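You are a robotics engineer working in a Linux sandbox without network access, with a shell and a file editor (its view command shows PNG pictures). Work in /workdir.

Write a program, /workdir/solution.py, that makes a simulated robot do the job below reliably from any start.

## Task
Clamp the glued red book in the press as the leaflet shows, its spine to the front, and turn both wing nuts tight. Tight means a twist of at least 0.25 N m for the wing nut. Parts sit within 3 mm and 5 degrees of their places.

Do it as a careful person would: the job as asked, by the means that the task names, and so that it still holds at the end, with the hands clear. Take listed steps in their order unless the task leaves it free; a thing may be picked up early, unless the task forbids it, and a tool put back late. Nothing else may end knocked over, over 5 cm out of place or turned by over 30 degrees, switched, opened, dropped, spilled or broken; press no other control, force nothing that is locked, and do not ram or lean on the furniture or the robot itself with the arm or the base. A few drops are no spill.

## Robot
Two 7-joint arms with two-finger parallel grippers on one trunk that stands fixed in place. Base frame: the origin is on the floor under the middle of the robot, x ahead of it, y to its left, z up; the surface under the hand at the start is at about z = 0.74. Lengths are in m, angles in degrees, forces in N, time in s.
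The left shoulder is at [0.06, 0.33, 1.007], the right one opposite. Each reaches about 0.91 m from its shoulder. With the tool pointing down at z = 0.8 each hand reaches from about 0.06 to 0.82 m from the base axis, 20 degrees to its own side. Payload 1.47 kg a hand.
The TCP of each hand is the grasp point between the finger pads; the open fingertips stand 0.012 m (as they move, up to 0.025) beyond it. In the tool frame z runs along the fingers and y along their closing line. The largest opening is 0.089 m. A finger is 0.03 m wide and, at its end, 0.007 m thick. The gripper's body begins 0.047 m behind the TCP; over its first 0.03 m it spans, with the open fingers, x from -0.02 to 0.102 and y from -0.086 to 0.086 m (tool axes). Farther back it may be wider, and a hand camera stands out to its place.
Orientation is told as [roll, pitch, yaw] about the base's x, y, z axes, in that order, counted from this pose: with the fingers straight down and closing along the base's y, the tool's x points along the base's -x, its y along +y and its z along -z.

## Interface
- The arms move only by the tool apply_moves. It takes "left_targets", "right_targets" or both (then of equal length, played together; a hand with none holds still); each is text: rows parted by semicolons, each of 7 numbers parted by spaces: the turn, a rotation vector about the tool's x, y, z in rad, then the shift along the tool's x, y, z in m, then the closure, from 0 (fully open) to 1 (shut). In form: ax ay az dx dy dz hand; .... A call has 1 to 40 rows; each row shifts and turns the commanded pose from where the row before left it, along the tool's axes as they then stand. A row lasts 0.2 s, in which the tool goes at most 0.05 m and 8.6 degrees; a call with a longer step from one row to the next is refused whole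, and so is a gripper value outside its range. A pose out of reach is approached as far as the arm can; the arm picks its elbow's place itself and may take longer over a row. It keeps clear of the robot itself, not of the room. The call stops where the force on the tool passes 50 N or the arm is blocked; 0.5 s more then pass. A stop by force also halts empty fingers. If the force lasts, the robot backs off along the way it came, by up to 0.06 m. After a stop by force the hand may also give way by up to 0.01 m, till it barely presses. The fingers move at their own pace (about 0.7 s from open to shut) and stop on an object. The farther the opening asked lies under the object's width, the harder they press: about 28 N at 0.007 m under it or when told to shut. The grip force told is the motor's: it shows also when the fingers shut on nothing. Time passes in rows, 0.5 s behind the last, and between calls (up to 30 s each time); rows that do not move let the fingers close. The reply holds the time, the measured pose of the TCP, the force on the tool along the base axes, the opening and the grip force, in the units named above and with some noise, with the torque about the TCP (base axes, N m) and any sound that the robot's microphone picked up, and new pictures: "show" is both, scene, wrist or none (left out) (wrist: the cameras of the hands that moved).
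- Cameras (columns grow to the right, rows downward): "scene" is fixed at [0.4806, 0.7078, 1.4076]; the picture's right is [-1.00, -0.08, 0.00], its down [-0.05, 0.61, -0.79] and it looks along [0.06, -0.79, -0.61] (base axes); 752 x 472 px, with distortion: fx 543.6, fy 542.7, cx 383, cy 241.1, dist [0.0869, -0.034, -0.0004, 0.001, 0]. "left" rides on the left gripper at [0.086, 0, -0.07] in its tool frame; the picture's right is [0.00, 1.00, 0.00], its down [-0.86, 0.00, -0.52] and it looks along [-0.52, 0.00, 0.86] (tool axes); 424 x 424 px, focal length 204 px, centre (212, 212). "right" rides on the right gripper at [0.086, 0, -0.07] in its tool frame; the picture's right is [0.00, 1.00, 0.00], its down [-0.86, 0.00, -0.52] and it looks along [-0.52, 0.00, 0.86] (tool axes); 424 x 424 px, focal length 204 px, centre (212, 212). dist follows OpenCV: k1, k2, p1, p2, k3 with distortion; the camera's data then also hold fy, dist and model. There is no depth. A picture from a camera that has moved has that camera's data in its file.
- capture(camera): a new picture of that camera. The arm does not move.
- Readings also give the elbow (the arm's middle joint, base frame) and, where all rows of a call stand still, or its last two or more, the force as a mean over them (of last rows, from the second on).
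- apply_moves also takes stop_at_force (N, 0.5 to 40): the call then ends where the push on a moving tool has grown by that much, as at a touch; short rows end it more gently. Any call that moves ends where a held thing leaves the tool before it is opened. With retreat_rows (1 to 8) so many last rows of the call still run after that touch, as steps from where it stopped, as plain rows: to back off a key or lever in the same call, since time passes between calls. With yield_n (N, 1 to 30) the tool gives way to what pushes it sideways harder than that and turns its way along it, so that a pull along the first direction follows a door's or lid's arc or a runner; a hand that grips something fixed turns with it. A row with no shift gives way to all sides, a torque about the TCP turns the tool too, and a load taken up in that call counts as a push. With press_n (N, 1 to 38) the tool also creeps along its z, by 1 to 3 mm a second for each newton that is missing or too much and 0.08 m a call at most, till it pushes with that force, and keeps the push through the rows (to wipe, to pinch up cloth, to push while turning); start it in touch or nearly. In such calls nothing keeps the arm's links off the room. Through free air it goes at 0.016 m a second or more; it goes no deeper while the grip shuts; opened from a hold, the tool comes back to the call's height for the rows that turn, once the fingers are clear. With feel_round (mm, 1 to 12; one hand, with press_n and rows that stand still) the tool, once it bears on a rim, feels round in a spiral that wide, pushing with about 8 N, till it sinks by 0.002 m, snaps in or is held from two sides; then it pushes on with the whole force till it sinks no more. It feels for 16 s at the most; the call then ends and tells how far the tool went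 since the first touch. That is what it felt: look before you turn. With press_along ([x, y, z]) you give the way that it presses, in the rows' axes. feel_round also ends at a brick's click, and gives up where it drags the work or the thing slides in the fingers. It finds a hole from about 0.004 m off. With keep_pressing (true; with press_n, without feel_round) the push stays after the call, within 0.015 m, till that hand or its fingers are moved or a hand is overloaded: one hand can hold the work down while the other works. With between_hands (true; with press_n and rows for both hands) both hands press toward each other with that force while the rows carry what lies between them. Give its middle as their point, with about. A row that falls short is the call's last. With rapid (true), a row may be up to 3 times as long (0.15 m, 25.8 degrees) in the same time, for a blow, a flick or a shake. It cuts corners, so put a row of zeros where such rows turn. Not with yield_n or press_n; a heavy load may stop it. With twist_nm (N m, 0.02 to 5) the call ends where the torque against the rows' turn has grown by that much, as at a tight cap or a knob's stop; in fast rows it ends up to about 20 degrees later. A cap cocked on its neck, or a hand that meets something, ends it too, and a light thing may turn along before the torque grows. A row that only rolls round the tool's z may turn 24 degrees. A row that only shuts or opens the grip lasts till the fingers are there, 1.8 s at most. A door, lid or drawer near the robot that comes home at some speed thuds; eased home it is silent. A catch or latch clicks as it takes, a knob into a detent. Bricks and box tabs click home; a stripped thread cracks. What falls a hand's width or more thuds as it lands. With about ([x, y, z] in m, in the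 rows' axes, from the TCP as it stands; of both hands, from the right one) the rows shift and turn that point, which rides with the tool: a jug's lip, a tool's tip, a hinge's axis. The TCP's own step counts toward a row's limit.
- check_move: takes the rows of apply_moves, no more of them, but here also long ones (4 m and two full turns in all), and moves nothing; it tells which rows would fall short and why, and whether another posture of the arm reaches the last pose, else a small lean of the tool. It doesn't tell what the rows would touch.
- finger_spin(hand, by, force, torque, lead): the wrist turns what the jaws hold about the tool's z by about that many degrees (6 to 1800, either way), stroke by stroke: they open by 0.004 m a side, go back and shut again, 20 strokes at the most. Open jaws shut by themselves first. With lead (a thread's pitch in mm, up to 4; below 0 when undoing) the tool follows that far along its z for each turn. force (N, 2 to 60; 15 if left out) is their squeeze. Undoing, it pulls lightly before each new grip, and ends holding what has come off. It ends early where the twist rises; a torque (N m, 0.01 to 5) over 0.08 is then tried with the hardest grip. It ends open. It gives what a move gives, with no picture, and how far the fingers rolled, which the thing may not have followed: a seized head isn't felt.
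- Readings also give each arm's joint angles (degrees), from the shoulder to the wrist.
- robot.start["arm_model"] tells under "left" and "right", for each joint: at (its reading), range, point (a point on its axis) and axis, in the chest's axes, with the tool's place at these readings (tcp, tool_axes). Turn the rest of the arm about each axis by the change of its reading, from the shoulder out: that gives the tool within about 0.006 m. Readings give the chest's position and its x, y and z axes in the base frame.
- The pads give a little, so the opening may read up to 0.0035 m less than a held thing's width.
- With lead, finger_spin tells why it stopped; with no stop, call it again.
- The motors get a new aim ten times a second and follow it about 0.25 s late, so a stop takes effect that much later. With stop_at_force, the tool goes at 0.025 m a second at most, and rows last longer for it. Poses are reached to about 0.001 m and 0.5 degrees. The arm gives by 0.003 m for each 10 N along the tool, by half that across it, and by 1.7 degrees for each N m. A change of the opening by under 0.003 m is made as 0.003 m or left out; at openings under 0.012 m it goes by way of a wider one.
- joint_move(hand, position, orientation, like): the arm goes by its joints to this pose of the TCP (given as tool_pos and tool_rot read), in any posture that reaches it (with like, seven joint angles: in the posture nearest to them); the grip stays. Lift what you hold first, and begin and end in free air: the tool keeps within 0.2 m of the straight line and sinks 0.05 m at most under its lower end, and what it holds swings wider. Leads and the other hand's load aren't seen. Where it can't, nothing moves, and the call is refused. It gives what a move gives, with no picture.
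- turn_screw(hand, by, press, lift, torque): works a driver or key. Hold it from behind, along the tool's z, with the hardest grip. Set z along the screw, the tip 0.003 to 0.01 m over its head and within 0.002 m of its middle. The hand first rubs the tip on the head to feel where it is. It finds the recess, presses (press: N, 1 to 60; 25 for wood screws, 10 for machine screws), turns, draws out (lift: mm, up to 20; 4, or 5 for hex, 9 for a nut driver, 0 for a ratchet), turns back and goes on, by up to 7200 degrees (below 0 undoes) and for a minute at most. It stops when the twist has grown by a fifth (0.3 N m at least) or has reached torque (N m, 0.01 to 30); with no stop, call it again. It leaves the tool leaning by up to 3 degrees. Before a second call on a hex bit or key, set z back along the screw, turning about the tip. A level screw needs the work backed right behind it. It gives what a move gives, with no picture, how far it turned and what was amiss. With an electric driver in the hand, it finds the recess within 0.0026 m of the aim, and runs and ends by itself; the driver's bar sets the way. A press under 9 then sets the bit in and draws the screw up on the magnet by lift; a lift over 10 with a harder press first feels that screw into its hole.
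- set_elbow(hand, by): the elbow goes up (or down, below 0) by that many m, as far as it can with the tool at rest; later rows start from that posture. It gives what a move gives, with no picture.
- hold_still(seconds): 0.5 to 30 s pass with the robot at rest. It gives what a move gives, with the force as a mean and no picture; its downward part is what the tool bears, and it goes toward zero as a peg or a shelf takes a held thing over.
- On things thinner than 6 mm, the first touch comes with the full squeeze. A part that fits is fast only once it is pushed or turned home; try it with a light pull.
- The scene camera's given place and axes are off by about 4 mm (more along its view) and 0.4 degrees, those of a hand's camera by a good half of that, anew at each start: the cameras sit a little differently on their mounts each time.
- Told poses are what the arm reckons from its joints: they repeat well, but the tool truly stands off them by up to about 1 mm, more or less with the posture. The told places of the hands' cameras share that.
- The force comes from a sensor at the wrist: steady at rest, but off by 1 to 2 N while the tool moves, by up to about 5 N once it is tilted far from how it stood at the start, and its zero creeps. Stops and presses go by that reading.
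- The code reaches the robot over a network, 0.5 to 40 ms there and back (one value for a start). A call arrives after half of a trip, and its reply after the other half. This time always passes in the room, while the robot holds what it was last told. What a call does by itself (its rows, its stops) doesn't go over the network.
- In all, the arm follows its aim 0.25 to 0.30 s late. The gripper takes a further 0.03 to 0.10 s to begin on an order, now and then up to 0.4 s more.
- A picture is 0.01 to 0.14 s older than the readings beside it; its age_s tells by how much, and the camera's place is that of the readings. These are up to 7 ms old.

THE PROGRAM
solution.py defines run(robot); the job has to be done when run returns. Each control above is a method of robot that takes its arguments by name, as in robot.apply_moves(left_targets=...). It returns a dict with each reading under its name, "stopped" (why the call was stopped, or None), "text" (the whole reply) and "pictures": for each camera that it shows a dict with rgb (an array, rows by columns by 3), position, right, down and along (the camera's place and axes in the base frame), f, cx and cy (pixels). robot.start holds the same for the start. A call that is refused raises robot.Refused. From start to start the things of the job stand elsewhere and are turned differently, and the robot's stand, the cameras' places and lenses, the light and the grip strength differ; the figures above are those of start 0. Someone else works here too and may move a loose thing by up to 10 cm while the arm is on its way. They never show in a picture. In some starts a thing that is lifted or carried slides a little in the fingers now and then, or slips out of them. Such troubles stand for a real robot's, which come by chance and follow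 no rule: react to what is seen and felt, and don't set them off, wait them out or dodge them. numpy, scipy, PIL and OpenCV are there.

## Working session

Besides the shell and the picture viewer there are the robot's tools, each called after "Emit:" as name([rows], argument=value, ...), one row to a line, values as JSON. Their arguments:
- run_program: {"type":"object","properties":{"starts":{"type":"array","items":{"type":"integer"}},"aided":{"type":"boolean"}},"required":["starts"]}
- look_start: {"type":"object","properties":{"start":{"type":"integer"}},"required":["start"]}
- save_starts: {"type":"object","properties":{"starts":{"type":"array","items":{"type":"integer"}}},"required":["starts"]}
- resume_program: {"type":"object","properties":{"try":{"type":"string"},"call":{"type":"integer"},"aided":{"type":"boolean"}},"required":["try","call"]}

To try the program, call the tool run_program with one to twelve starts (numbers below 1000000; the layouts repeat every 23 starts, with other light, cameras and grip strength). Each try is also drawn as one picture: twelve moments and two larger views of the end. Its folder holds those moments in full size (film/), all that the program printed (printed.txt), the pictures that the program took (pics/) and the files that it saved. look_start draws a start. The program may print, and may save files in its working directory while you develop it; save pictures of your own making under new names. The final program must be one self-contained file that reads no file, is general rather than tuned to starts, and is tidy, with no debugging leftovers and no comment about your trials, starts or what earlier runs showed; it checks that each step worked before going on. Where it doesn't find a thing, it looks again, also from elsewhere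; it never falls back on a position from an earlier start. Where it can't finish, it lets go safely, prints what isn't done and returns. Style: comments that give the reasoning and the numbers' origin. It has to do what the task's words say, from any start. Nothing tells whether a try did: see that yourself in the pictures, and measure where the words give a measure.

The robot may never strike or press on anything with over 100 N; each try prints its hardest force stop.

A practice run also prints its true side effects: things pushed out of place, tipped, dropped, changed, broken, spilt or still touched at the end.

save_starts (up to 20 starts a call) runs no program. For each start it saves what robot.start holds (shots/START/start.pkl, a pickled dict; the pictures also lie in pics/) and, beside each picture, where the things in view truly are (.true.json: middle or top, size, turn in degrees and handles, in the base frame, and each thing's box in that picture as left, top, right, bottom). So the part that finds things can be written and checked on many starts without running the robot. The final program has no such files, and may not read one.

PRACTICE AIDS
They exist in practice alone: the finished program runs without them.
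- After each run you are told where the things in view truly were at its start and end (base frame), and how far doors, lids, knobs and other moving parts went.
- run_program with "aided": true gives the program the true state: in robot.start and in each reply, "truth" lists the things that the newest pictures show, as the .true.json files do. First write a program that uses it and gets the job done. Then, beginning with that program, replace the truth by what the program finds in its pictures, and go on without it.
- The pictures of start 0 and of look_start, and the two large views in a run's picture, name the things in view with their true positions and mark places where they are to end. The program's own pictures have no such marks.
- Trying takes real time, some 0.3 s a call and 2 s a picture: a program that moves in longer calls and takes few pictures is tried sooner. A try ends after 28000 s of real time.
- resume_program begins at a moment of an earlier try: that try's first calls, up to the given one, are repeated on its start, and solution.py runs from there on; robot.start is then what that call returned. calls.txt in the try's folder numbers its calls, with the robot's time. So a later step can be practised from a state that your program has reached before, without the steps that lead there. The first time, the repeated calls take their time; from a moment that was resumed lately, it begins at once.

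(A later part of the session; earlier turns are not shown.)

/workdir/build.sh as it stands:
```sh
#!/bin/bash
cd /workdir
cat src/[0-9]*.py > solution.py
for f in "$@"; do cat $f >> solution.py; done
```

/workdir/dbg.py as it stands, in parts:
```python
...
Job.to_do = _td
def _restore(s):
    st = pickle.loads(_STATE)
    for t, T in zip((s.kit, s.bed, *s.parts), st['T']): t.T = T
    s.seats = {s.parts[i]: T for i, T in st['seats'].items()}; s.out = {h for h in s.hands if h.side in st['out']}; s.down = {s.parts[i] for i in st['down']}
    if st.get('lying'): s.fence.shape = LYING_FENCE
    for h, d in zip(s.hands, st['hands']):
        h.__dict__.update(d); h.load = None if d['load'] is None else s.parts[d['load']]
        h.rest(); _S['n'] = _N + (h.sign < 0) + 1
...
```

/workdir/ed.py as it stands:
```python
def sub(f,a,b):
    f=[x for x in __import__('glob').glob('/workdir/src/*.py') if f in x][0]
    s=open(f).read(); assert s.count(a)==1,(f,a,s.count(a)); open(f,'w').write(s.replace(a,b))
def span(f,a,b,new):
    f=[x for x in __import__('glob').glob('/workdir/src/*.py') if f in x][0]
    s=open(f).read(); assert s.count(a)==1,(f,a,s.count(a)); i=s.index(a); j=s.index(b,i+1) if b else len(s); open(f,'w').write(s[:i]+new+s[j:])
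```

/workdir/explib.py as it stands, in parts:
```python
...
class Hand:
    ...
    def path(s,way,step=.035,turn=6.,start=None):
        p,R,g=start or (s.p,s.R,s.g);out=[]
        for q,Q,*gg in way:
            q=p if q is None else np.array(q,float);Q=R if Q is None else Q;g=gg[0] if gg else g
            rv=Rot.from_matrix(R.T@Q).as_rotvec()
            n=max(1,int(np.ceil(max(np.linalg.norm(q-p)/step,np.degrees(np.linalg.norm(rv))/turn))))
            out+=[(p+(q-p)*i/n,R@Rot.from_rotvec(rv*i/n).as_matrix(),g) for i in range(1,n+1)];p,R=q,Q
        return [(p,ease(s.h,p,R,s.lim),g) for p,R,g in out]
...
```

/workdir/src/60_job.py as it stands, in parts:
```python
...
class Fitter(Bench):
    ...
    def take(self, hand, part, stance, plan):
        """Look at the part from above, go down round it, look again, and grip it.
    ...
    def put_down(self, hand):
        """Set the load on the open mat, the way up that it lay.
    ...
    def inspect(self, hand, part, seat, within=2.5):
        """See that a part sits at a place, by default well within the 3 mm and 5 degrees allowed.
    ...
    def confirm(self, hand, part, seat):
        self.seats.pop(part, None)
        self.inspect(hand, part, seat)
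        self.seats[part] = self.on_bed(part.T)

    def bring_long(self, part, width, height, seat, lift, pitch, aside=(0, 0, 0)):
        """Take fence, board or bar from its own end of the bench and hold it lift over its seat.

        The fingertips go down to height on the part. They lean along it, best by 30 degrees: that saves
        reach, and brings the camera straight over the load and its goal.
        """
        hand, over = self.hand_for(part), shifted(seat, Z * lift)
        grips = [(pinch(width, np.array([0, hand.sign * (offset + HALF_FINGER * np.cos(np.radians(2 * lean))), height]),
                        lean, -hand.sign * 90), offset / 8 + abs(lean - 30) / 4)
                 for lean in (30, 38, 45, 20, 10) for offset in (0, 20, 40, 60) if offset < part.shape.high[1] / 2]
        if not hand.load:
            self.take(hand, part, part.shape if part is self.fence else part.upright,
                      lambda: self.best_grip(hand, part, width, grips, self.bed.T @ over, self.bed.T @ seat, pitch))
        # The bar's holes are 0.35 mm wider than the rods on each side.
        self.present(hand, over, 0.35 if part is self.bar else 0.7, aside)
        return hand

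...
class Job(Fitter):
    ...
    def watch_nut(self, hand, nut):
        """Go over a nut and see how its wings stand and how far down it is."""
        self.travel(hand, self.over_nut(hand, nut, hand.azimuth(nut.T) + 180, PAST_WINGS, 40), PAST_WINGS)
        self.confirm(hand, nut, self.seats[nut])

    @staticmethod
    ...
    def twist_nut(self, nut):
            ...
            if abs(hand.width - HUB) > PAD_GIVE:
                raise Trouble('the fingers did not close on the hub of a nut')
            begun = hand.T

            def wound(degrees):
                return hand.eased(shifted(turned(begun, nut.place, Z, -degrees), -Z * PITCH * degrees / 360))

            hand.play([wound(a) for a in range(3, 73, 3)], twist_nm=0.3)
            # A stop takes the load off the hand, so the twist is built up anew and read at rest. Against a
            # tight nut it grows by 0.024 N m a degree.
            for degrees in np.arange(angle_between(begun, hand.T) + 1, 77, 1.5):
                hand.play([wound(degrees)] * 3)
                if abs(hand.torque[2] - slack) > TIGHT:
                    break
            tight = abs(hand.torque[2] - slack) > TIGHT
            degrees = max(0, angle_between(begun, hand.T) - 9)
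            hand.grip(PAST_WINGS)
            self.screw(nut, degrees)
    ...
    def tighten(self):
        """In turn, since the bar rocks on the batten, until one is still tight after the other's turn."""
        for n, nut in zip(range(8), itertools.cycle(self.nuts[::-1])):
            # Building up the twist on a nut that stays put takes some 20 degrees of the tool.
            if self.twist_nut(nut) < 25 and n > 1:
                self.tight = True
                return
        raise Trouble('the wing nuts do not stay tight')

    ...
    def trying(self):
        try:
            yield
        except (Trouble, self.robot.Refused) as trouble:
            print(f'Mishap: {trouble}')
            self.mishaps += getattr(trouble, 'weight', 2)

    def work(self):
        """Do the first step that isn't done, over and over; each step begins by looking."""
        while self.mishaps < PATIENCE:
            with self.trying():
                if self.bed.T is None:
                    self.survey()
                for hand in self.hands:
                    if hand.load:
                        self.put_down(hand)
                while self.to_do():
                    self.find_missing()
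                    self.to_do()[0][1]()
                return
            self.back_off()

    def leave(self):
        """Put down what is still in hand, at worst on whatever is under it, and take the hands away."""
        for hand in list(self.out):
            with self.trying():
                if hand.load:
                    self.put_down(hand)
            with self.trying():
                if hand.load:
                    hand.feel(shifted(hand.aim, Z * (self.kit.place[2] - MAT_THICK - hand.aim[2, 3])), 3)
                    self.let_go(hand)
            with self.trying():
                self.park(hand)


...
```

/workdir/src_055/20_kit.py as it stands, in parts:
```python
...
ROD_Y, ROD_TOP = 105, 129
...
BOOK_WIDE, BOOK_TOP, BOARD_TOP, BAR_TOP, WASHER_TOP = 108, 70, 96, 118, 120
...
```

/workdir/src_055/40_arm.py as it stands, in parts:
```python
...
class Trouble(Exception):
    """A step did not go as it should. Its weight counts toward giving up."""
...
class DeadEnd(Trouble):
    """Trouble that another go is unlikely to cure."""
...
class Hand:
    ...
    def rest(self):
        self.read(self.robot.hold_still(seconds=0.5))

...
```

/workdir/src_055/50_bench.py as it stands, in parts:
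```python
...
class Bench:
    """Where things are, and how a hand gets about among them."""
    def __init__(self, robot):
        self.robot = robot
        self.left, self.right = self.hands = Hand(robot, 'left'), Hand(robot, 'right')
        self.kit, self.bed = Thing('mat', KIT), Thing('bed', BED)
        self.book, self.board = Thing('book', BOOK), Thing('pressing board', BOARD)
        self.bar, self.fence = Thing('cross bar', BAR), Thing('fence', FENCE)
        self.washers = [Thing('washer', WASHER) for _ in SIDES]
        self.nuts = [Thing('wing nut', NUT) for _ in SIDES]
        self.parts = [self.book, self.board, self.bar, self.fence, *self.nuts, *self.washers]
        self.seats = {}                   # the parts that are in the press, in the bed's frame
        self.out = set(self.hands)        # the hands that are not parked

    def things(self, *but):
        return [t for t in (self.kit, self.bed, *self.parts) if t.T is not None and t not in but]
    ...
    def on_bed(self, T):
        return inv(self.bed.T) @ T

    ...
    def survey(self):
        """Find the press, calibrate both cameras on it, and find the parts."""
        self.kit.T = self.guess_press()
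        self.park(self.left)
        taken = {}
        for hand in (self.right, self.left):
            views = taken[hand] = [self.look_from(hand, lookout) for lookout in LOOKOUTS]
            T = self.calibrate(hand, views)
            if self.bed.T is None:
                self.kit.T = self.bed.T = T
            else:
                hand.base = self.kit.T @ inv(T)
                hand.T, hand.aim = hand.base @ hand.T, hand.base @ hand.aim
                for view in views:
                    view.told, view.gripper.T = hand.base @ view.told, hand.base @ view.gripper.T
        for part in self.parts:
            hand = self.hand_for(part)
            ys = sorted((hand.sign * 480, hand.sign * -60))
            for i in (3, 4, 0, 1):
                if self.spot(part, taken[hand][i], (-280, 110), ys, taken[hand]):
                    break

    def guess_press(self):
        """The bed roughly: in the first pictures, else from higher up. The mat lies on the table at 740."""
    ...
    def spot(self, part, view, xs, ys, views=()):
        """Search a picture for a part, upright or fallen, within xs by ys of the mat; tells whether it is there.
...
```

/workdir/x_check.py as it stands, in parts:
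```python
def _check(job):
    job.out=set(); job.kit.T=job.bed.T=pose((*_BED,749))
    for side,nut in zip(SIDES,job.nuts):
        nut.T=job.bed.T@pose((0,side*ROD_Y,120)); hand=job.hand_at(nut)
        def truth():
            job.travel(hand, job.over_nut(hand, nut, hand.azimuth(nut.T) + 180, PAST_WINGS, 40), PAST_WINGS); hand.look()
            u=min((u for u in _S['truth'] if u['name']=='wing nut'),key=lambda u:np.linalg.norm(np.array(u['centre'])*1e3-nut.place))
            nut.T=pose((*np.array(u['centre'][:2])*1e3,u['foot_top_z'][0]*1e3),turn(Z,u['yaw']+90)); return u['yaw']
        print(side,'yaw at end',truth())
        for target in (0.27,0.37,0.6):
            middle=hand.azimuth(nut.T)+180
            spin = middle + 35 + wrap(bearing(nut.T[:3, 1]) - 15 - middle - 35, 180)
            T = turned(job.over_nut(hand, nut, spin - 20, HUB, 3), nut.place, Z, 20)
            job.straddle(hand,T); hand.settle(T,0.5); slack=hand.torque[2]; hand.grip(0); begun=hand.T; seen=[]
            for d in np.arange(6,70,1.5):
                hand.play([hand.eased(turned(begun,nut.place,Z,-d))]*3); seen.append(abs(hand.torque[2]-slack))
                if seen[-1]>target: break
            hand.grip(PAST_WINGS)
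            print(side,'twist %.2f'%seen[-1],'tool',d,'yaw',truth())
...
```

View /workdir/v/a.png

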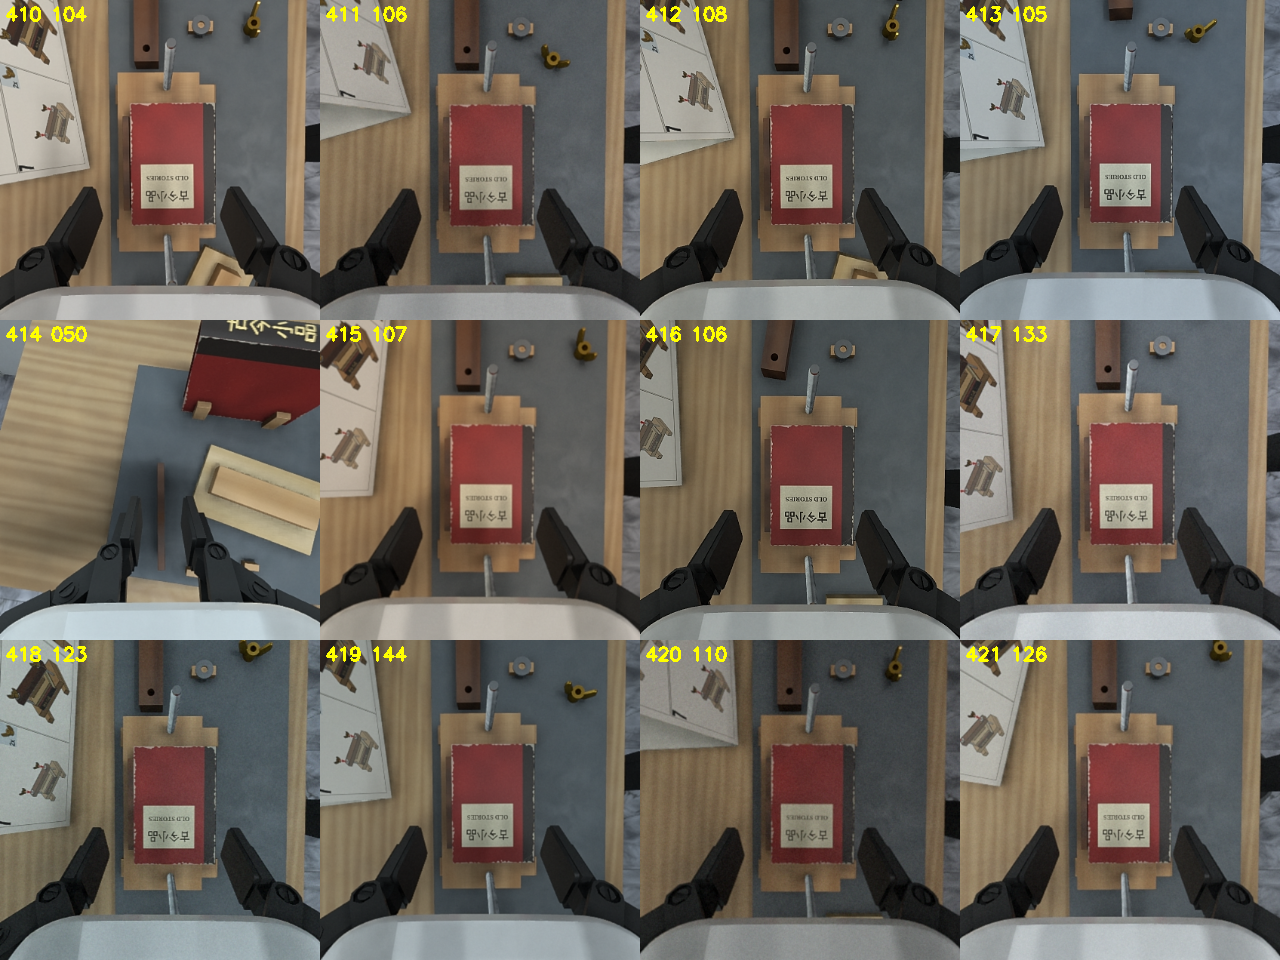

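View /workdir/v/b.png

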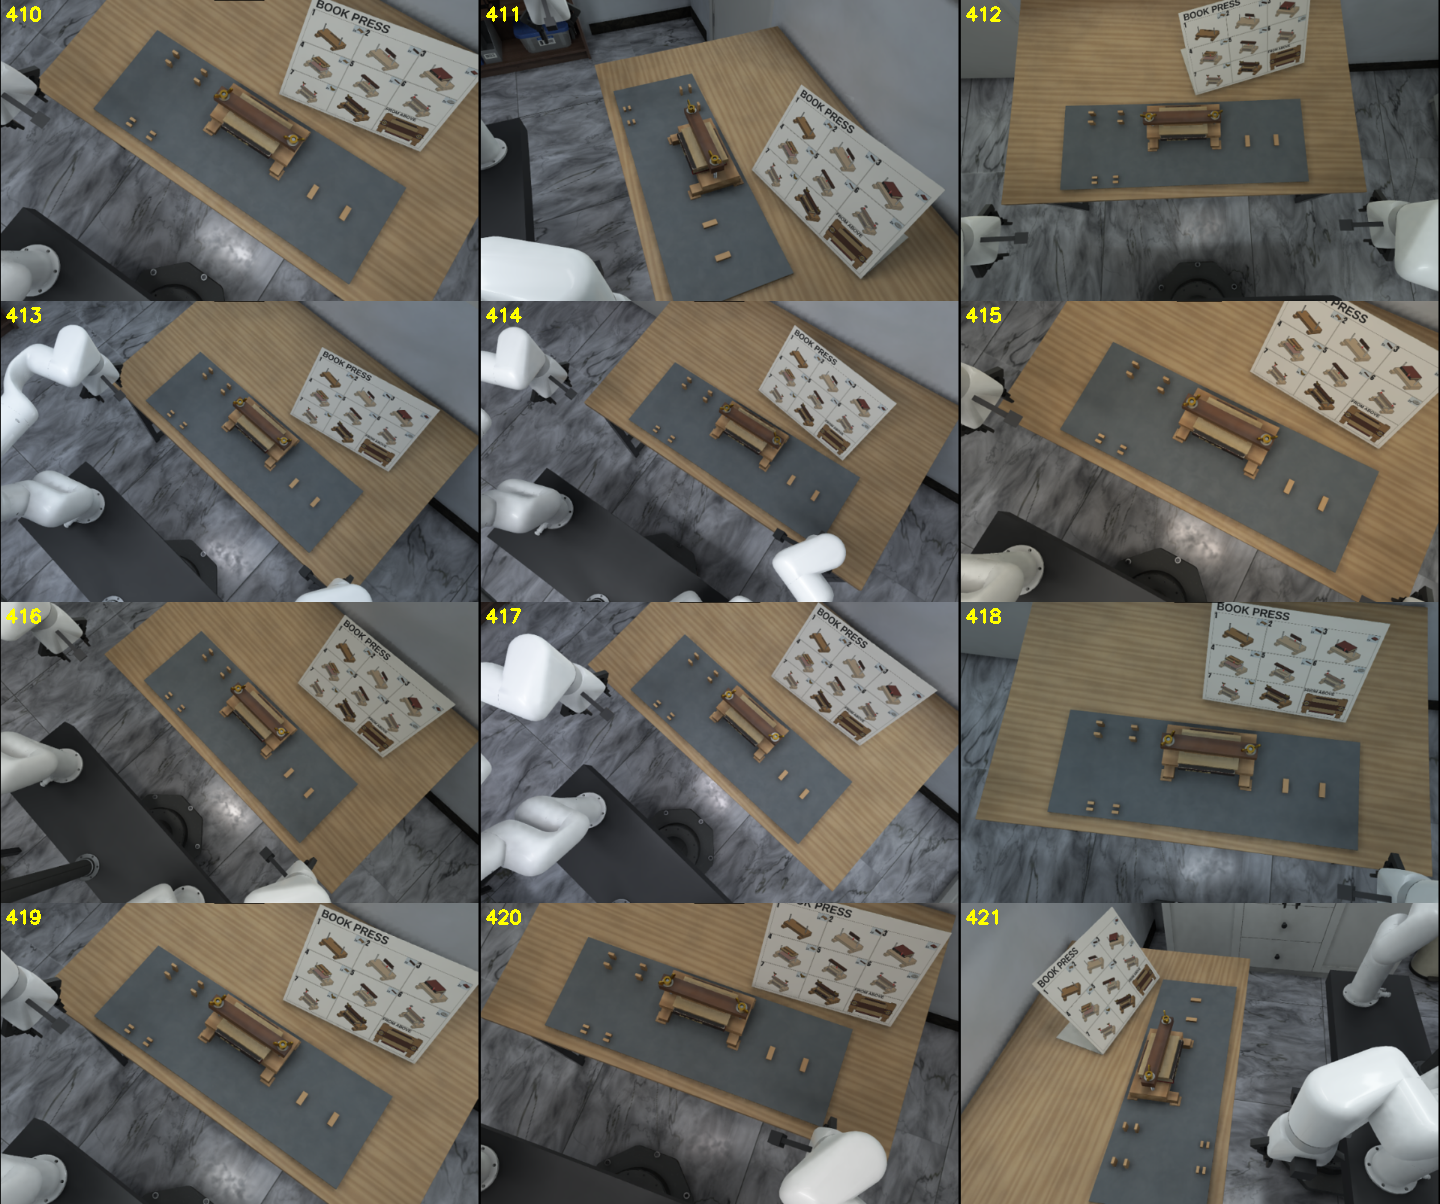

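```bash
cd /workdir; python3 - <<'E'
import cv2,numpy as np,glob
fs=[f for f in sorted(glob.glob('runs/055_start414/pics/*left.png')) if 85<int(f[-12:-9])<118]
cv2.imwrite('v/a.png',np.hstack([cv2.putText(cv2.resize(cv2.imread(f),(300,300)),f[-12:-9],(5,20),0,.6,(0,255,255),2) for f in fs]))
E
./build.sh dbg.py x_check.py; echo "_BED=(735,116)" >> solution.py
```

```text
(no output)
```

View /workdir/v/a.png

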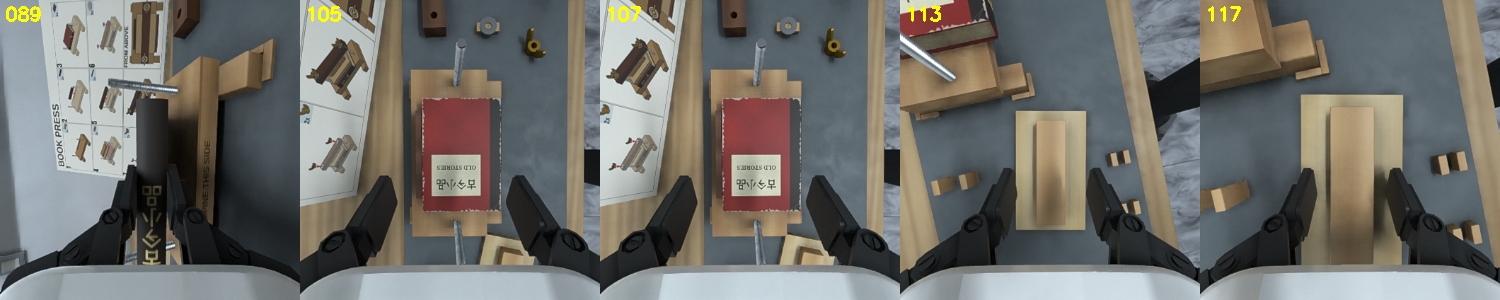

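Emit:
resume_program(try="055_start421", call=471, aided=true)

```text
refused: call: 1 to 469 in that try
```

```bash
cd /workdir; cp solution_055.py solution.py; cmp solution.py runs/055_start421/solution.py && echo same
```

```text
same
```

```bash
cd /workdir; tail -4 runs/055_start421/calls.txt; sed -i 's/job.out=set(); //' x_check.py; ./build.sh dbg.py x_check.py; echo "_BED=(735,116)" >> solution.py
```

```text
466 730.6 s apply_moves
467 731.8 s apply_moves
468 733.2 s apply_moves
469 738.3 s joint_move
```

Emit:
resume_program(try="055_start421", call=469, aided=true)

```text
start 421: the program ran to its end; ended at 874 s after 107 calls; force stops 0; side effects: none; picture: runs/056_start421/film.png
truly, at the start (base frame, m): fence strip middle [0.558, 0.385, 0.765], turned -90.0 degrees; glued book middle [0.775, 0.385, 0.803], turned 0.0 degrees; pressing board middle [0.665, 0.395, 0.762], turned -179.0 degrees; cross bar middle [0.765, -0.165, 0.76], turned -90.0 degrees; washer middle [0.678, -0.105, 0.758], turned -90.0 degrees; washer middle [0.678, -0.205, 0.758], turned -90.0 degrees; wing nut middle [0.579, -0.133, 0.762], turned -68.0 degrees; wing nut middle [0.559, -0.281, 0.762], turned -27.0 degrees; press kit board middle [0.68, 0.115, 0.759], turned -90.0 degrees
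truly, at the end (base frame, m): fence strip middle [0.788, 0.116, 0.799], turned 90.0 degrees; glued book middle [0.73, 0.117, 0.807], turned 25.0 degrees; pressing board middle [0.735, 0.116, 0.832], turned 89.0 degrees; cross bar middle [0.734, 0.116, 0.856], turned -91.0 degrees; washer middle [0.734, 0.22, 0.868], turned -55.0 degrees; washer middle [0.735, 0.01, 0.868], turned -81.0 degrees; wing nut middle [0.734, 0.01, 0.882], turned -53.0 degrees; wing nut middle [0.735, 0.22, 0.882], turned -47.0 degrees
1 yaw at end -47.0
1 twist 0.36 tool 10.5 yaw -47.0
1 twist 0.44 tool 12.0 yaw -47.0
1 twist 0.91 tool 15.0 yaw -47.0
-1 yaw at end -53.0
-1 twist 0.46 tool 10.5 yaw -53.0
-1 twist 0.50 tool 10.5 yaw -53.0
-1 twist 0.72 tool 13.5 yaw -53.0
Not done: fence in its slot, book on the bed, pressing board on the book, cross bar on the rods, left washer on its rod, right washer on its rod, left wing nut on its rod, right wing nut on its rod, left wing nut run down, right wing nut run down, wing nuts tight
```

```bash
cd /workdir; cp solution_055.py solution.py; cmp solution.py runs/055_start421/solution.py && echo same
```

```text
same
```

```bash
cd /workdir; cat > /tmp/e3.py <<'E'
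import sys; sys.path.insert(0,'/workdir')
from ed import *
sub('50_', """        self.out = set(self.hands)        # the hands that are not parked
""", """        self.out = set(self.hands)        # the hands that are not parked
        self.surveyed = False
""")
sub('50_', """            if self.bed.T is None:
                self.kit.T = self.bed.T = T
""", """            if hand is self.right:
                self.kit.T = self.bed.T = T
""")
sub('50_', """                if self.spot(part, taken[hand][i], (-280, 110), ys, taken[hand]):
                    break
""", """                if self.spot(part, taken[hand][i], (-280, 110), ys, taken[hand]):
                    break
        self.surveyed = True
""")
sub('60_', """                if self.bed.T is None:
                    self.survey()
""", """                if not self.surveyed:
                    self.survey()
""")
sub('60_', """        for hand in list(self.out):
            with self.trying():
                if hand.load:
                    self.put_down(hand)
""", """        # As long as the press is not found, the hands are empty and high up anyway.
        for hand in list(self.out) if self.kit.T is not None else ():
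            with self.trying():
                if hand.load:
                    self.put_down(hand)
""")
sub('60_', """        self.confirm(hand, nut, self.seats[nut])
""", """        # It may be at any height on its thread, and is never taken anew from there: that would lift the press.
        self.inspect(hand, nut, self.seats[nut], ROD_TOP - WASHER_TOP)
        self.seats[nut] = self.on_bed(nut.T)
""")
sub('60_', """        if not hand.load:
            self.take(hand, part, part.shape if""", """        if not hand.load:
            # Only the fence is brought as it lies, since it needs the bed's edge to be raised.
            self.take(hand, part, part.shape if""")
sub('60_', """built up anew and read at rest. Against a
            # tight nut it grows by 0.024 N m a degree.""", """built up anew and read at rest. Against a
            # tight nut it grows by up to 0.1 N m a degree, hence the small steps.""")
sub('60_', "takes some 20 degrees of the tool.", "takes up to 20 degrees of the tool.")
E
python3 /tmp/e3.py; awk 'length>120' src/*.py; sed -i 's/^def _restore(s):/def _restore(s):\n    s.surveyed = True/' dbg.py
cat > x_fail.py <<'E'


_gp, _cal, _n = Bench.guess_press, Bench.calibrate, [0]
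def _never(s): raise DeadEnd('the press is not in sight')
def _once(s, hand, views):
    T = _cal(s, hand, views)
    if hand is s.left and not _n[0]:
        _n[0] = 1
        raise Trouble('forced')
    return T
_run0 = run
def run(robot):
    Bench.guess_press = _never
    _run0(robot)
    Bench.guess_press, Bench.calibrate = _gp, _once
    td = Job.to_do
    Job.to_do = lambda s: [x for x in td(s) if 'fence' in x[0]]
    _run0(robot)
E
./build.sh x_fail.py
```

```text
(no output)
```

Emit:
run_program(starts=[0], aided=true)

```text
start 0: the program ran to its end; ended at 174 s after 119 calls; force stops 0; side effects: none; picture: runs/057_start0/film.png
truly, at the start (base frame, m): fence strip middle [0.566, 0.27, 0.765], turned -171.0 degrees; glued book middle [0.725, 0.185, 0.803], turned 0.0 degrees; pressing board middle [0.603, 0.147, 0.762], turned -102.0 degrees; cross bar middle [0.726, -0.417, 0.76], turned 93.0 degrees; washer middle [0.628, -0.305, 0.758], turned -90.0 degrees; washer middle [0.628, -0.405, 0.758], turned -90.0 degrees; wing nut middle [0.55, -0.269, 0.762], turned 118.0 degrees; wing nut middle [0.535, -0.374, 0.762], turned -32.0 degrees; press kit board middle [0.63, -0.085, 0.759], turned -90.0 degrees; book press bed middle [0.685, -0.085, 0.814], turned -90.0 degrees
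truly, at the end (base frame, m): fence strip middle [0.738, -0.085, 0.799], turned 90.0 degrees; glued book middle [0.725, 0.185, 0.803], turned 0.0 degrees; pressing board middle [0.603, 0.147, 0.762], turned -102.0 degrees; cross bar middle [0.726, -0.417, 0.76], turned 93.0 degrees; washer middle [0.628, -0.305, 0.758], turned -90.0 degrees; washer middle [0.628, -0.405, 0.758], turned -90.0 degrees; wing nut middle [0.55, -0.269, 0.762], turned 118.0 degrees; wing nut middle [0.535, -0.374, 0.762], turned -32.0 degrees
Mishap: the press is not in sight
Mishap: the press is not in sight
Mishap: the press is not in sight
Not done: fence in its slot, book on the bed, pressing board on the book, cross bar on the rods, left washer on its rod, right washer on its rod, left wing nut on its rod, right wing nut on its rod, left wing nut run down, right wing nut run down, wing nuts tight
Mishap: forced
The book is clamped and both wing nuts are tight.
```

```bash
cd /workdir; ./build.sh; cp -r src src_058; cp solution.py solution_058.py; diff solution.py solution_055.py | grep -c '^[<>]'; grep -n -E "open\(|truth|pickle|imwrite" solution.py
```

```text
18
```

Emit:
run_program(starts=[422,423,424,425,426,427,428,429,430,431,432,433])

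```text
start 422: the program ran to its end; ended at 671 s after 448 calls; force stops 0; side effects: none; picture: runs/058_start422/film.png
truly, at the start (base frame, m): fence strip middle [0.5, 0.33, 0.765], turned -179.0 degrees; glued book middle [0.675, 0.385, 0.803], turned 0.0 degrees; pressing board middle [0.562, 0.413, 0.762], turned 11.0 degrees; cross bar middle [0.667, -0.219, 0.76], turned 73.0 degrees; washer middle [0.578, -0.105, 0.758], turned -90.0 degrees; washer middle [0.578, -0.205, 0.758], turned -90.0 degrees; wing nut middle [0.514, -0.112, 0.762], turned 151.0 degrees; wing nut middle [0.498, -0.296, 0.762], turned 18.0 degrees; press kit board middle [0.58, 0.115, 0.759], turned -90.0 degrees; book press bed middle [0.635, 0.115, 0.814], turned -90.0 degrees
truly, at the end (base frame, m): fence strip middle [0.688, 0.114, 0.799], turned 89.0 degrees; glued book middle [0.63, 0.116, 0.807], turned -84.0 degrees; pressing board middle [0.636, 0.114, 0.832], turned -90.0 degrees; cross bar middle [0.636, 0.116, 0.856], turned 90.0 degrees; washer middle [0.636, 0.22, 0.868], turned -64.0 degrees; washer middle [0.635, 0.01, 0.868], turned -77.0 degrees; wing nut middle [0.634, 0.01, 0.882], turned 115.0 degrees; wing nut middle [0.636, 0.22, 0.882], turned -78.0 degrees
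The book is clamped and both wing nuts are tight.

start 423: the program ran to its end; ended at 717 s after 481 calls; force stops 0; side effects: none; picture: runs/058_start423/film.png
truly, at the start (base frame, m): fence strip middle [0.486, 0.147, 0.765], turned -44.0 degrees; glued book middle [0.725, 0.235, 0.803], turned 0.0 degrees; pressing board middle [0.587, 0.305, 0.762], turned -67.0 degrees; cross bar middle [0.738, -0.343, 0.76], turned 88.0 degrees; washer middle [0.628, -0.255, 0.758], turned -90.0 degrees; washer middle [0.628, -0.355, 0.758], turned -90.0 degrees; wing nut middle [0.555, -0.32, 0.762], turned 26.0 degrees; wing nut middle [0.56, -0.401, 0.762], turned 159.0 degrees; press kit board middle [0.63, -0.035, 0.759], turned -90.0 degrees; book press bed middle [0.685, -0.035, 0.814], turned -90.0 degrees
truly, at the end (base frame, m): fence strip middle [0.739, -0.036, 0.799], turned -91.0 degrees; glued book middle [0.681, -0.036, 0.807], turned -87.0 degrees; pressing board middle [0.688, -0.037, 0.832], turned -91.0 degrees; cross bar middle [0.686, -0.036, 0.856], turned 90.0 degrees; washer middle [0.687, 0.07, 0.868], turned -69.0 degrees; washer middle [0.685, -0.141, 0.868], turned -74.0 degrees; wing nut middle [0.685, -0.14, 0.882], turned -143.0 degrees; wing nut middle [0.686, 0.07, 0.882], turned 178.0 degrees
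The book is clamped and both wing nuts are tight.

start 424: the program ran to its end; ended at 663 s after 438 calls; force stops 0; side effects: none; picture: runs/058_start424/film.png
truly, at the start (base frame, m): fence strip middle [0.458, 0.235, 0.765], turned -90.0 degrees; glued book middle [0.675, 0.235, 0.803], turned 0.0 degrees; pressing board middle [0.539, 0.213, 0.762], turned 87.0 degrees; cross bar middle [0.66, -0.37, 0.76], turned -99.0 degrees; washer middle [0.578, -0.255, 0.758], turned -90.0 degrees; washer middle [0.578, -0.355, 0.758], turned -90.0 degrees; wing nut middle [0.483, -0.217, 0.762], turned 83.0 degrees; wing nut middle [0.477, -0.32, 0.762], turned 98.0 degrees; press kit board middle [0.58, -0.035, 0.759], turned -90.0 degrees; book press bed middle [0.635, -0.035, 0.814], turned -90.0 degrees
truly, at the end (base frame, m): fence strip middle [0.689, -0.036, 0.799], turned -90.0 degrees; glued book middle [0.631, -0.035, 0.807], turned -72.0 degrees; pressing board middle [0.637, -0.036, 0.832], turned 90.0 degrees; cross bar middle [0.637, -0.035, 0.856], turned -90.0 degrees; washer middle [0.637, -0.14, 0.868], turned -89.0 degrees; washer middle [0.636, 0.07, 0.868], turned -55.0 degrees; wing nut middle [0.636, 0.07, 0.882], turned -33.0 degrees; wing nut middle [0.636, -0.14, 0.882], turned 111.0 degrees
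The book is clamped and both wing nuts are tight.

start 425: the program ran to its end; ended at 645 s after 421 calls; force stops 0; side effects: none; picture: runs/058_start425/film.png
truly, at the start (base frame, m): fence strip middle [0.508, 0.335, 0.765], turned -90.0 degrees; glued book middle [0.725, 0.335, 0.803], turned 0.0 degrees; pressing board middle [0.605, 0.335, 0.762], turned -90.0 degrees; cross bar middle [0.694, -0.288, 0.76], turned -91.0 degrees; washer middle [0.628, -0.155, 0.758], turned -90.0 degrees; washer middle [0.628, -0.255, 0.758], turned -90.0 degrees; wing nut middle [0.545, -0.155, 0.762], turned -90.0 degrees; wing nut middle [0.538, -0.234, 0.762], turned -54.0 degrees
truly, at the end (base frame, m): fence strip middle [0.739, 0.066, 0.799], turned 90.0 degrees; glued book middle [0.681, 0.065, 0.807], turned -77.0 degrees; pressing board middle [0.686, 0.066, 0.832], turned 90.0 degrees; cross bar middle [0.686, 0.066, 0.856], turned -90.0 degrees; washer middle [0.685, 0.171, 0.868], turned -69.0 degrees; washer middle [0.685, -0.039, 0.868], turned -77.0 degrees; wing nut middle [0.685, -0.039, 0.882], turned 126.0 degrees; wing nut middle [0.685, 0.171, 0.882], turned -35.0 degrees
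The book is clamped and both wing nuts are tight.

start 426: the program ran to its end; ended at 626 s after 407 calls; force stops 0; side effects: none; picture: runs/058_start426/film.png
truly, at the start (base frame, m): fence strip middle [0.508, 0.285, 0.765], turned -90.0 degrees; glued book middle [0.725, 0.285, 0.803], turned 0.0 degrees; pressing board middle [0.62, 0.34, 0.762], turned 70.0 degrees; cross bar middle [0.705, -0.292, 0.76], turned 78.0 degrees; washer middle [0.628, -0.205, 0.758], turned -90.0 degrees; washer middle [0.628, -0.305, 0.758], turned -90.0 degrees; wing nut middle [0.529, -0.224, 0.762], turned -107.0 degrees; wing nut middle [0.545, -0.389, 0.762], turned -149.0 degrees; press kit board middle [0.63, 0.015, 0.759], turned -90.0 degrees; book press bed middle [0.685, 0.015, 0.814], turned -90.0 degrees
truly, at the end (base frame, m): fence strip middle [0.737, 0.014, 0.799], turned -90.0 degrees; glued book middle [0.679, 0.015, 0.807], turned -77.0 degrees; pressing board middle [0.685, 0.014, 0.832], turned -90.0 degrees; cross bar middle [0.684, 0.015, 0.856], turned 90.0 degrees; washer middle [0.684, -0.091, 0.868], turned -82.0 degrees; washer middle [0.685, 0.119, 0.868], turned -54.0 degrees; wing nut middle [0.685, 0.119, 0.882], turned 151.0 degrees; wing nut middle [0.684, -0.091, 0.882], turned 122.0 degrees
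The book is clamped and both wing nuts are tight.

start 427: the program ran to its end; ended at 822 s after 534 calls; force stops 0; side effects: none; picture: runs/058_start427/film.png
truly, at the start (base frame, m): fence strip middle [0.489, 0.345, 0.765], turned -116.0 degrees; glued book middle [0.725, 0.285, 0.803], turned 0.0 degrees; pressing board middle [0.605, 0.285, 0.762], turned -90.0 degrees; cross bar middle [0.715, -0.265, 0.76], turned -90.0 degrees; washer middle [0.628, -0.205, 0.758], turned -90.0 degrees; washer middle [0.628, -0.305, 0.758], turned -90.0 degrees; wing nut middle [0.544, -0.166, 0.762], turned -67.0 degrees; wing nut middle [0.541, -0.375, 0.762], turned -31.0 degrees; press kit board middle [0.63, 0.015, 0.759], turned -90.0 degrees; book press bed middle [0.685, 0.015, 0.814], turned -90.0 degrees
truly, at the end (base frame, m): fence strip middle [0.739, 0.015, 0.799], turned 90.0 degrees; glued book middle [0.68, 0.016, 0.807], turned -82.0 degrees; pressing board middle [0.687, 0.016, 0.832], turned 90.0 degrees; cross bar middle [0.686, 0.016, 0.856], turned -90.0 degrees; washer middle [0.686, 0.12, 0.868], turned -72.0 degrees; washer middle [0.686, -0.09, 0.868], turned -59.0 degrees; wing nut middle [0.686, -0.089, 0.882], turned -69.0 degrees; wing nut middle [0.686, 0.121, 0.882], turned 90.0 degrees
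Mishap: the fingers met something beside the pressing board
Mishap: the pressing board slipped out of the fingers
Mishap: the wing nut slipped out of the fingers
Mishap: the wing nut lay awkwardly and is set down anew
The book is clamped and both wing nuts are tight.

start 428: the program ran to its end; ended at 628 s after 405 calls; force stops 0; side effects: none; picture: runs/058_start428/film.png
truly, at the start (base frame, m): fence strip middle [0.495, 0.361, 0.765], turned 66.0 degrees; glued book middle [0.725, 0.285, 0.803], turned 0.0 degrees; pressing board middle [0.619, 0.253, 0.762], turned -122.0 degrees; cross bar middle [0.715, -0.265, 0.76], turned -90.0 degrees; washer middle [0.628, -0.205, 0.758], turned -90.0 degrees; washer middle [0.628, -0.305, 0.758], turned -90.0 degrees; wing nut middle [0.55, -0.27, 0.762], turned 155.0 degrees; wing nut middle [0.528, -0.37, 0.762], turned -166.0 degrees; press kit board middle [0.63, 0.015, 0.759], turned -90.0 degrees
truly, at the end (base frame, m): fence strip middle [0.739, 0.014, 0.799], turned -90.0 degrees; glued book middle [0.68, 0.015, 0.807], turned -80.0 degrees; pressing board middle [0.687, 0.014, 0.832], turned 90.0 degrees; cross bar middle [0.686, 0.015, 0.856], turned -90.0 degrees; washer middle [0.686, 0.12, 0.868], turned -70.0 degrees; washer middle [0.686, -0.09, 0.868], turned -69.0 degrees; wing nut middle [0.685, -0.09, 0.882], turned 118.0 degrees; wing nut middle [0.686, 0.12, 0.882], turned 158.0 degrees
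The book is clamped and both wing nuts are tight.

start 429: the program ran to its end; ended at 677 s after 436 calls; force stops 0; side effects: none; picture: runs/058_start429/film.png
truly, at the start (base frame, m): fence strip middle [0.473, 0.393, 0.756], turned -90.0 degrees; glued book middle [0.725, 0.335, 0.803], turned 0.0 degrees; pressing board middle [0.611, 0.301, 0.762], turned -78.0 degrees; cross bar middle [0.715, -0.215, 0.76], turned -90.0 degrees; washer middle [0.628, -0.155, 0.758], turned -90.0 degrees; washer middle [0.628, -0.255, 0.758], turned -90.0 degrees; wing nut middle [0.573, -0.149, 0.762], turned -25.0 degrees; wing nut middle [0.559, -0.311, 0.762], turned 120.0 degrees; press kit board middle [0.63, 0.065, 0.759], turned -90.0 degrees
truly, at the end (base frame, m): fence strip middle [0.738, 0.066, 0.799], turned 89.0 degrees; glued book middle [0.679, 0.066, 0.807], turned -82.0 degrees; pressing board middle [0.687, 0.067, 0.832], turned -90.0 degrees; cross bar middle [0.686, 0.067, 0.856], turned -90.0 degrees; washer middle [0.686, 0.17, 0.868], turned -68.0 degrees; washer middle [0.686, -0.039, 0.868], turned -82.0 degrees; wing nut middle [0.686, 0.171, 0.882], turned -83.0 degrees; wing nut middle [0.685, -0.039, 0.882], turned 112.0 degrees
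The book is clamped and both wing nuts are tight.

start 430: the program ran to its end; ended at 669 s after 454 calls; force stops 0; side effects: none; picture: runs/058_start430/film.png
truly, at the start (base frame, m): fence strip middle [0.631, 0.138, 0.765], turned 4.0 degrees; glued book middle [0.725, 0.235, 0.803], turned 0.0 degrees; pressing board middle [0.609, 0.303, 0.762], turned 78.0 degrees; cross bar middle [0.715, -0.315, 0.76], turned -90.0 degrees; washer middle [0.628, -0.255, 0.758], turned -90.0 degrees; washer middle [0.628, -0.355, 0.758], turned -90.0 degrees; wing nut middle [0.545, -0.217, 0.762], turned -128.0 degrees; wing nut middle [0.527, -0.411, 0.762], turned -5.0 degrees
truly, at the end (base frame, m): fence strip middle [0.739, -0.036, 0.799], turned -90.0 degrees; glued book middle [0.68, -0.035, 0.807], turned -74.0 degrees; pressing board middle [0.686, -0.036, 0.832], turned -90.0 degrees; cross bar middle [0.685, -0.034, 0.856], turned -90.0 degrees; washer middle [0.685, 0.07, 0.868], turned -70.0 degrees; washer middle [0.685, -0.14, 0.868], turned -74.0 degrees; wing nut middle [0.685, -0.14, 0.882], turned 117.0 degrees; wing nut middle [0.686, 0.07, 0.882], turned -38.0 degrees
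Mishap: the pressing board slipped out of the fingers
Mishap: the wing nut slipped out of the fingers
The book is clamped and both wing nuts are tight.

start 431: the program ran to its end; ended at 755 s after 512 calls; force stops 0; side effects: none; picture: runs/058_start431/film.png
truly, at the start (base frame, m): fence strip middle [0.449, 0.401, 0.765], turned -46.0 degrees; glued book middle [0.675, 0.385, 0.803], turned 0.0 degrees; pressing board middle [0.555, 0.385, 0.762], turned -90.0 degrees; cross bar middle [0.495, 0.122, 0.76], turned 85.0 degrees; washer middle [0.578, -0.105, 0.758], turned -90.0 degrees; washer middle [0.578, -0.205, 0.758], turned -90.0 degrees; wing nut middle [0.512, -0.06, 0.762], turned -94.0 degrees; wing nut middle [0.503, -0.247, 0.762], turned -52.0 degrees; press kit board middle [0.58, 0.115, 0.759], turned -90.0 degrees; book press bed middle [0.635, 0.115, 0.814], turned -90.0 degrees
truly, at the end (base frame, m): fence strip middle [0.689, 0.114, 0.799], turned -90.0 degrees; glued book middle [0.631, 0.117, 0.807], turned -66.0 degrees; pressing board middle [0.637, 0.114, 0.832], turned 90.0 degrees; cross bar middle [0.637, 0.116, 0.856], turned 90.0 degrees; washer middle [0.636, 0.22, 0.868], turned -65.0 degrees; washer middle [0.636, 0.01, 0.868], turned -73.0 degrees; wing nut middle [0.636, 0.22, 0.882], turned 102.0 degrees; wing nut middle [0.636, 0.01, 0.882], turned 118.0 degrees
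Mishap: the wing nut slipped out of the fingers
Mishap: the wing nut lay awkwardly and is set down anew
Mishap: the wing nut slipped out of the fingers
Mishap: the wing nut lay awkwardly and is set down anew
The book is clamped and both wing nuts are tight.

start 432: the program ran to its end; ended at 698 s after 450 calls; force stops 0; side effects: none; picture: runs/058_start432/film.png
truly, at the start (base frame, m): fence strip middle [0.597, 0.246, 0.765], turned 32.0 degrees; glued book middle [0.775, 0.335, 0.803], turned 0.0 degrees; pressing board middle [0.656, 0.428, 0.762], turned 91.0 degrees; cross bar middle [0.765, -0.215, 0.76], turned -90.0 degrees; washer middle [0.678, -0.155, 0.758], turned -90.0 degrees; washer middle [0.678, -0.255, 0.758], turned -90.0 degrees; wing nut middle [0.595, -0.155, 0.762], turned -90.0 degrees; wing nut middle [0.585, -0.242, 0.762], turned -179.0 degrees; press kit board middle [0.68, 0.065, 0.759], turned -90.0 degrees; book press bed middle [0.735, 0.065, 0.814], turned -90.0 degrees
truly, at the end (base frame, m): fence strip middle [0.788, 0.065, 0.799], turned -90.0 degrees; glued book middle [0.73, 0.065, 0.807], turned -102.0 degrees; pressing board middle [0.736, 0.065, 0.832], turned -90.0 degrees; cross bar middle [0.736, 0.065, 0.856], turned -90.0 degrees; washer middle [0.736, 0.17, 0.868], turned -71.0 degrees; washer middle [0.735, -0.04, 0.868], turned -81.0 degrees; wing nut middle [0.734, -0.04, 0.882], turned 123.0 degrees; wing nut middle [0.736, 0.17, 0.882], turned 159.0 degrees
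The book is clamped and both wing nuts are tight.

start 433: the program ran to its end; ended at 657 s after 429 calls; force stops 0; side effects: none; picture: runs/058_start433/film.png
truly, at the start (base frame, m): fence strip middle [0.508, 0.335, 0.765], turned -90.0 degrees; glued book middle [0.725, 0.335, 0.803], turned 0.0 degrees; pressing board middle [0.612, 0.297, 0.762], turned -115.0 degrees; cross bar middle [0.715, -0.215, 0.76], turned -90.0 degrees; washer middle [0.628, -0.155, 0.758], turned -90.0 degrees; washer middle [0.628, -0.255, 0.758], turned -90.0 degrees; wing nut middle [0.545, -0.155, 0.762], turned -90.0 degrees; wing nut middle [0.531, -0.284, 0.762], turned -2.0 degrees; press kit board middle [0.63, 0.065, 0.759], turned -90.0 degrees; book press bed middle [0.685, 0.065, 0.814], turned -90.0 degrees
truly, at the end (base frame, m): fence strip middle [0.738, 0.065, 0.799], turned 90.0 degrees; glued book middle [0.68, 0.065, 0.807], turned -78.0 degrees; pressing board middle [0.686, 0.065, 0.832], turned 90.0 degrees; cross bar middle [0.685, 0.066, 0.856], turned -90.0 degrees; washer middle [0.685, 0.17, 0.868], turned -68.0 degrees; washer middle [0.684, -0.04, 0.868], turned -77.0 degrees; wing nut middle [0.685, 0.17, 0.882], turned 152.0 degrees; wing nut middle [0.684, -0.04, 0.882], turned -56.0 degrees
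The book is clamped and both wing nuts are tight.
```

```bash
cd /workdir; cmp solution.py runs/058_start422/solution.py && echo same; python3 - <<'E'
import cv2,numpy as np,glob,json,re
ims=[]
for r in sorted(glob.glob('runs/058*')):
    best=[]
    for f in sorted(glob.glob(r+'/pics/*left.png')):
        im=cv2.imread(f).astype(int)[130:300,160:270]
        best.append((((im[...,2]>1.9*im[...,1])&(im[...,2]>60)).sum(),f))
    a=cv2.putText(cv2.resize(cv2.imread(max(best)[1]),(226,226)),r[-3:],(5,20),0,.6,(0,255,255),2)
    ims.append(np.hstack([a,cv2.resize(cv2.imread(sorted(glob.glob(r+'/film/*'))[-1]),(360,226))]))
cv2.imwrite('v/b.png',np.vstack([np.hstack(ims[i:i+3]) for i in (0,3,6,9)]))
E
```

```text
same
```

View /workdir/v/b.png

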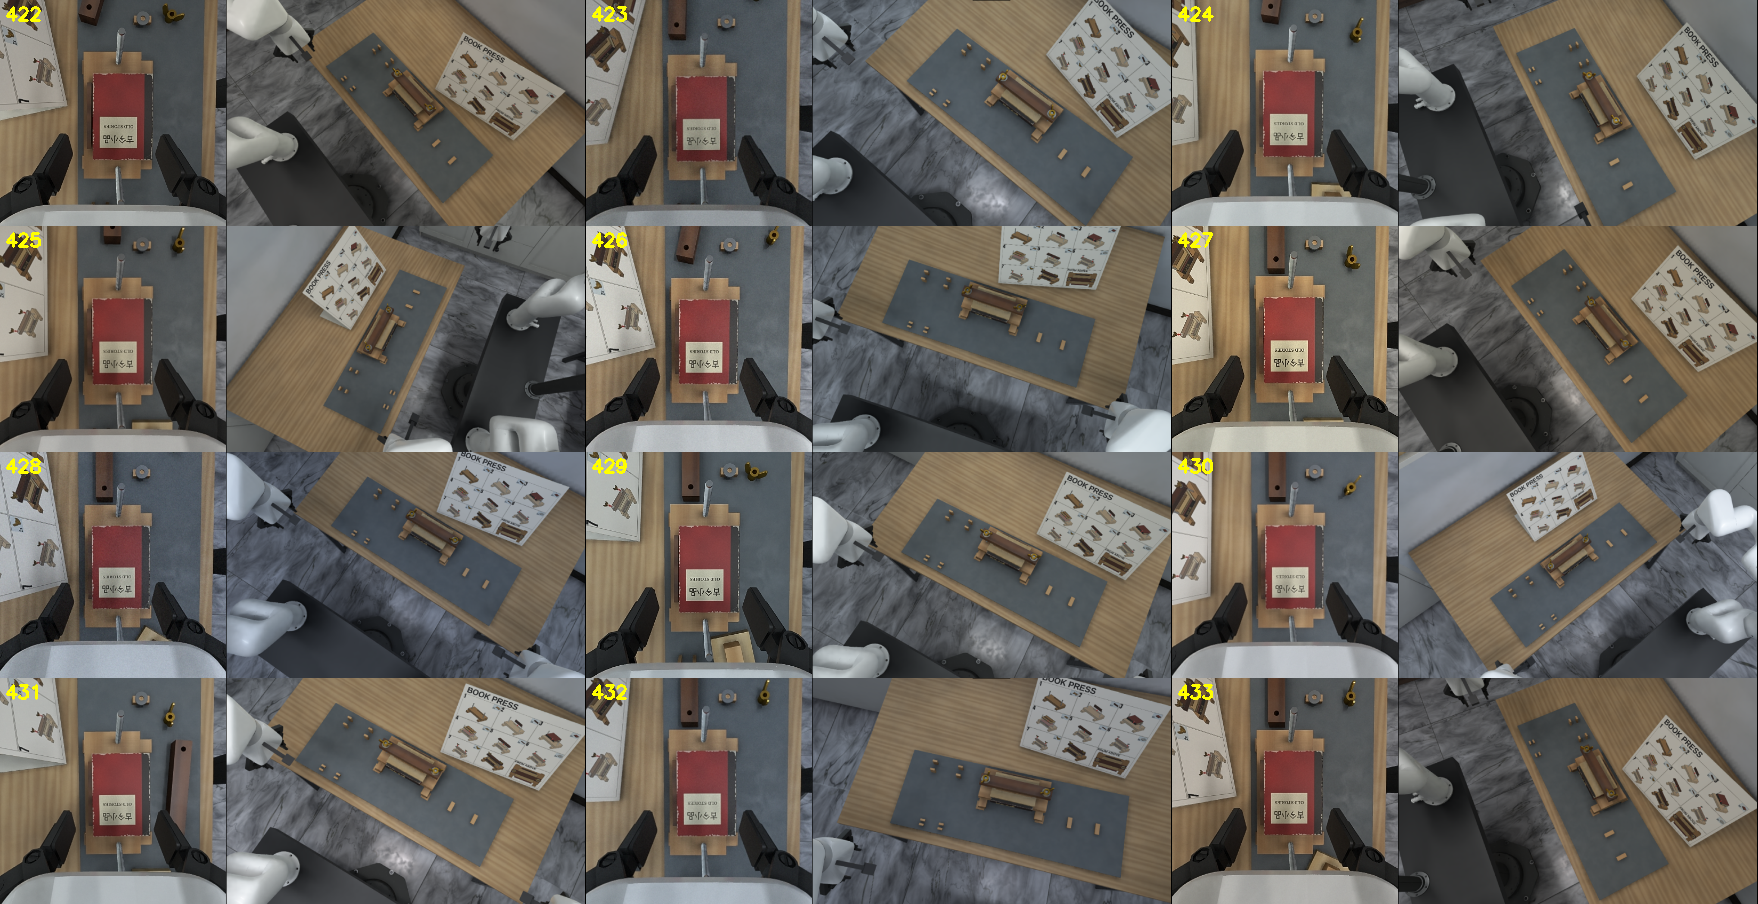

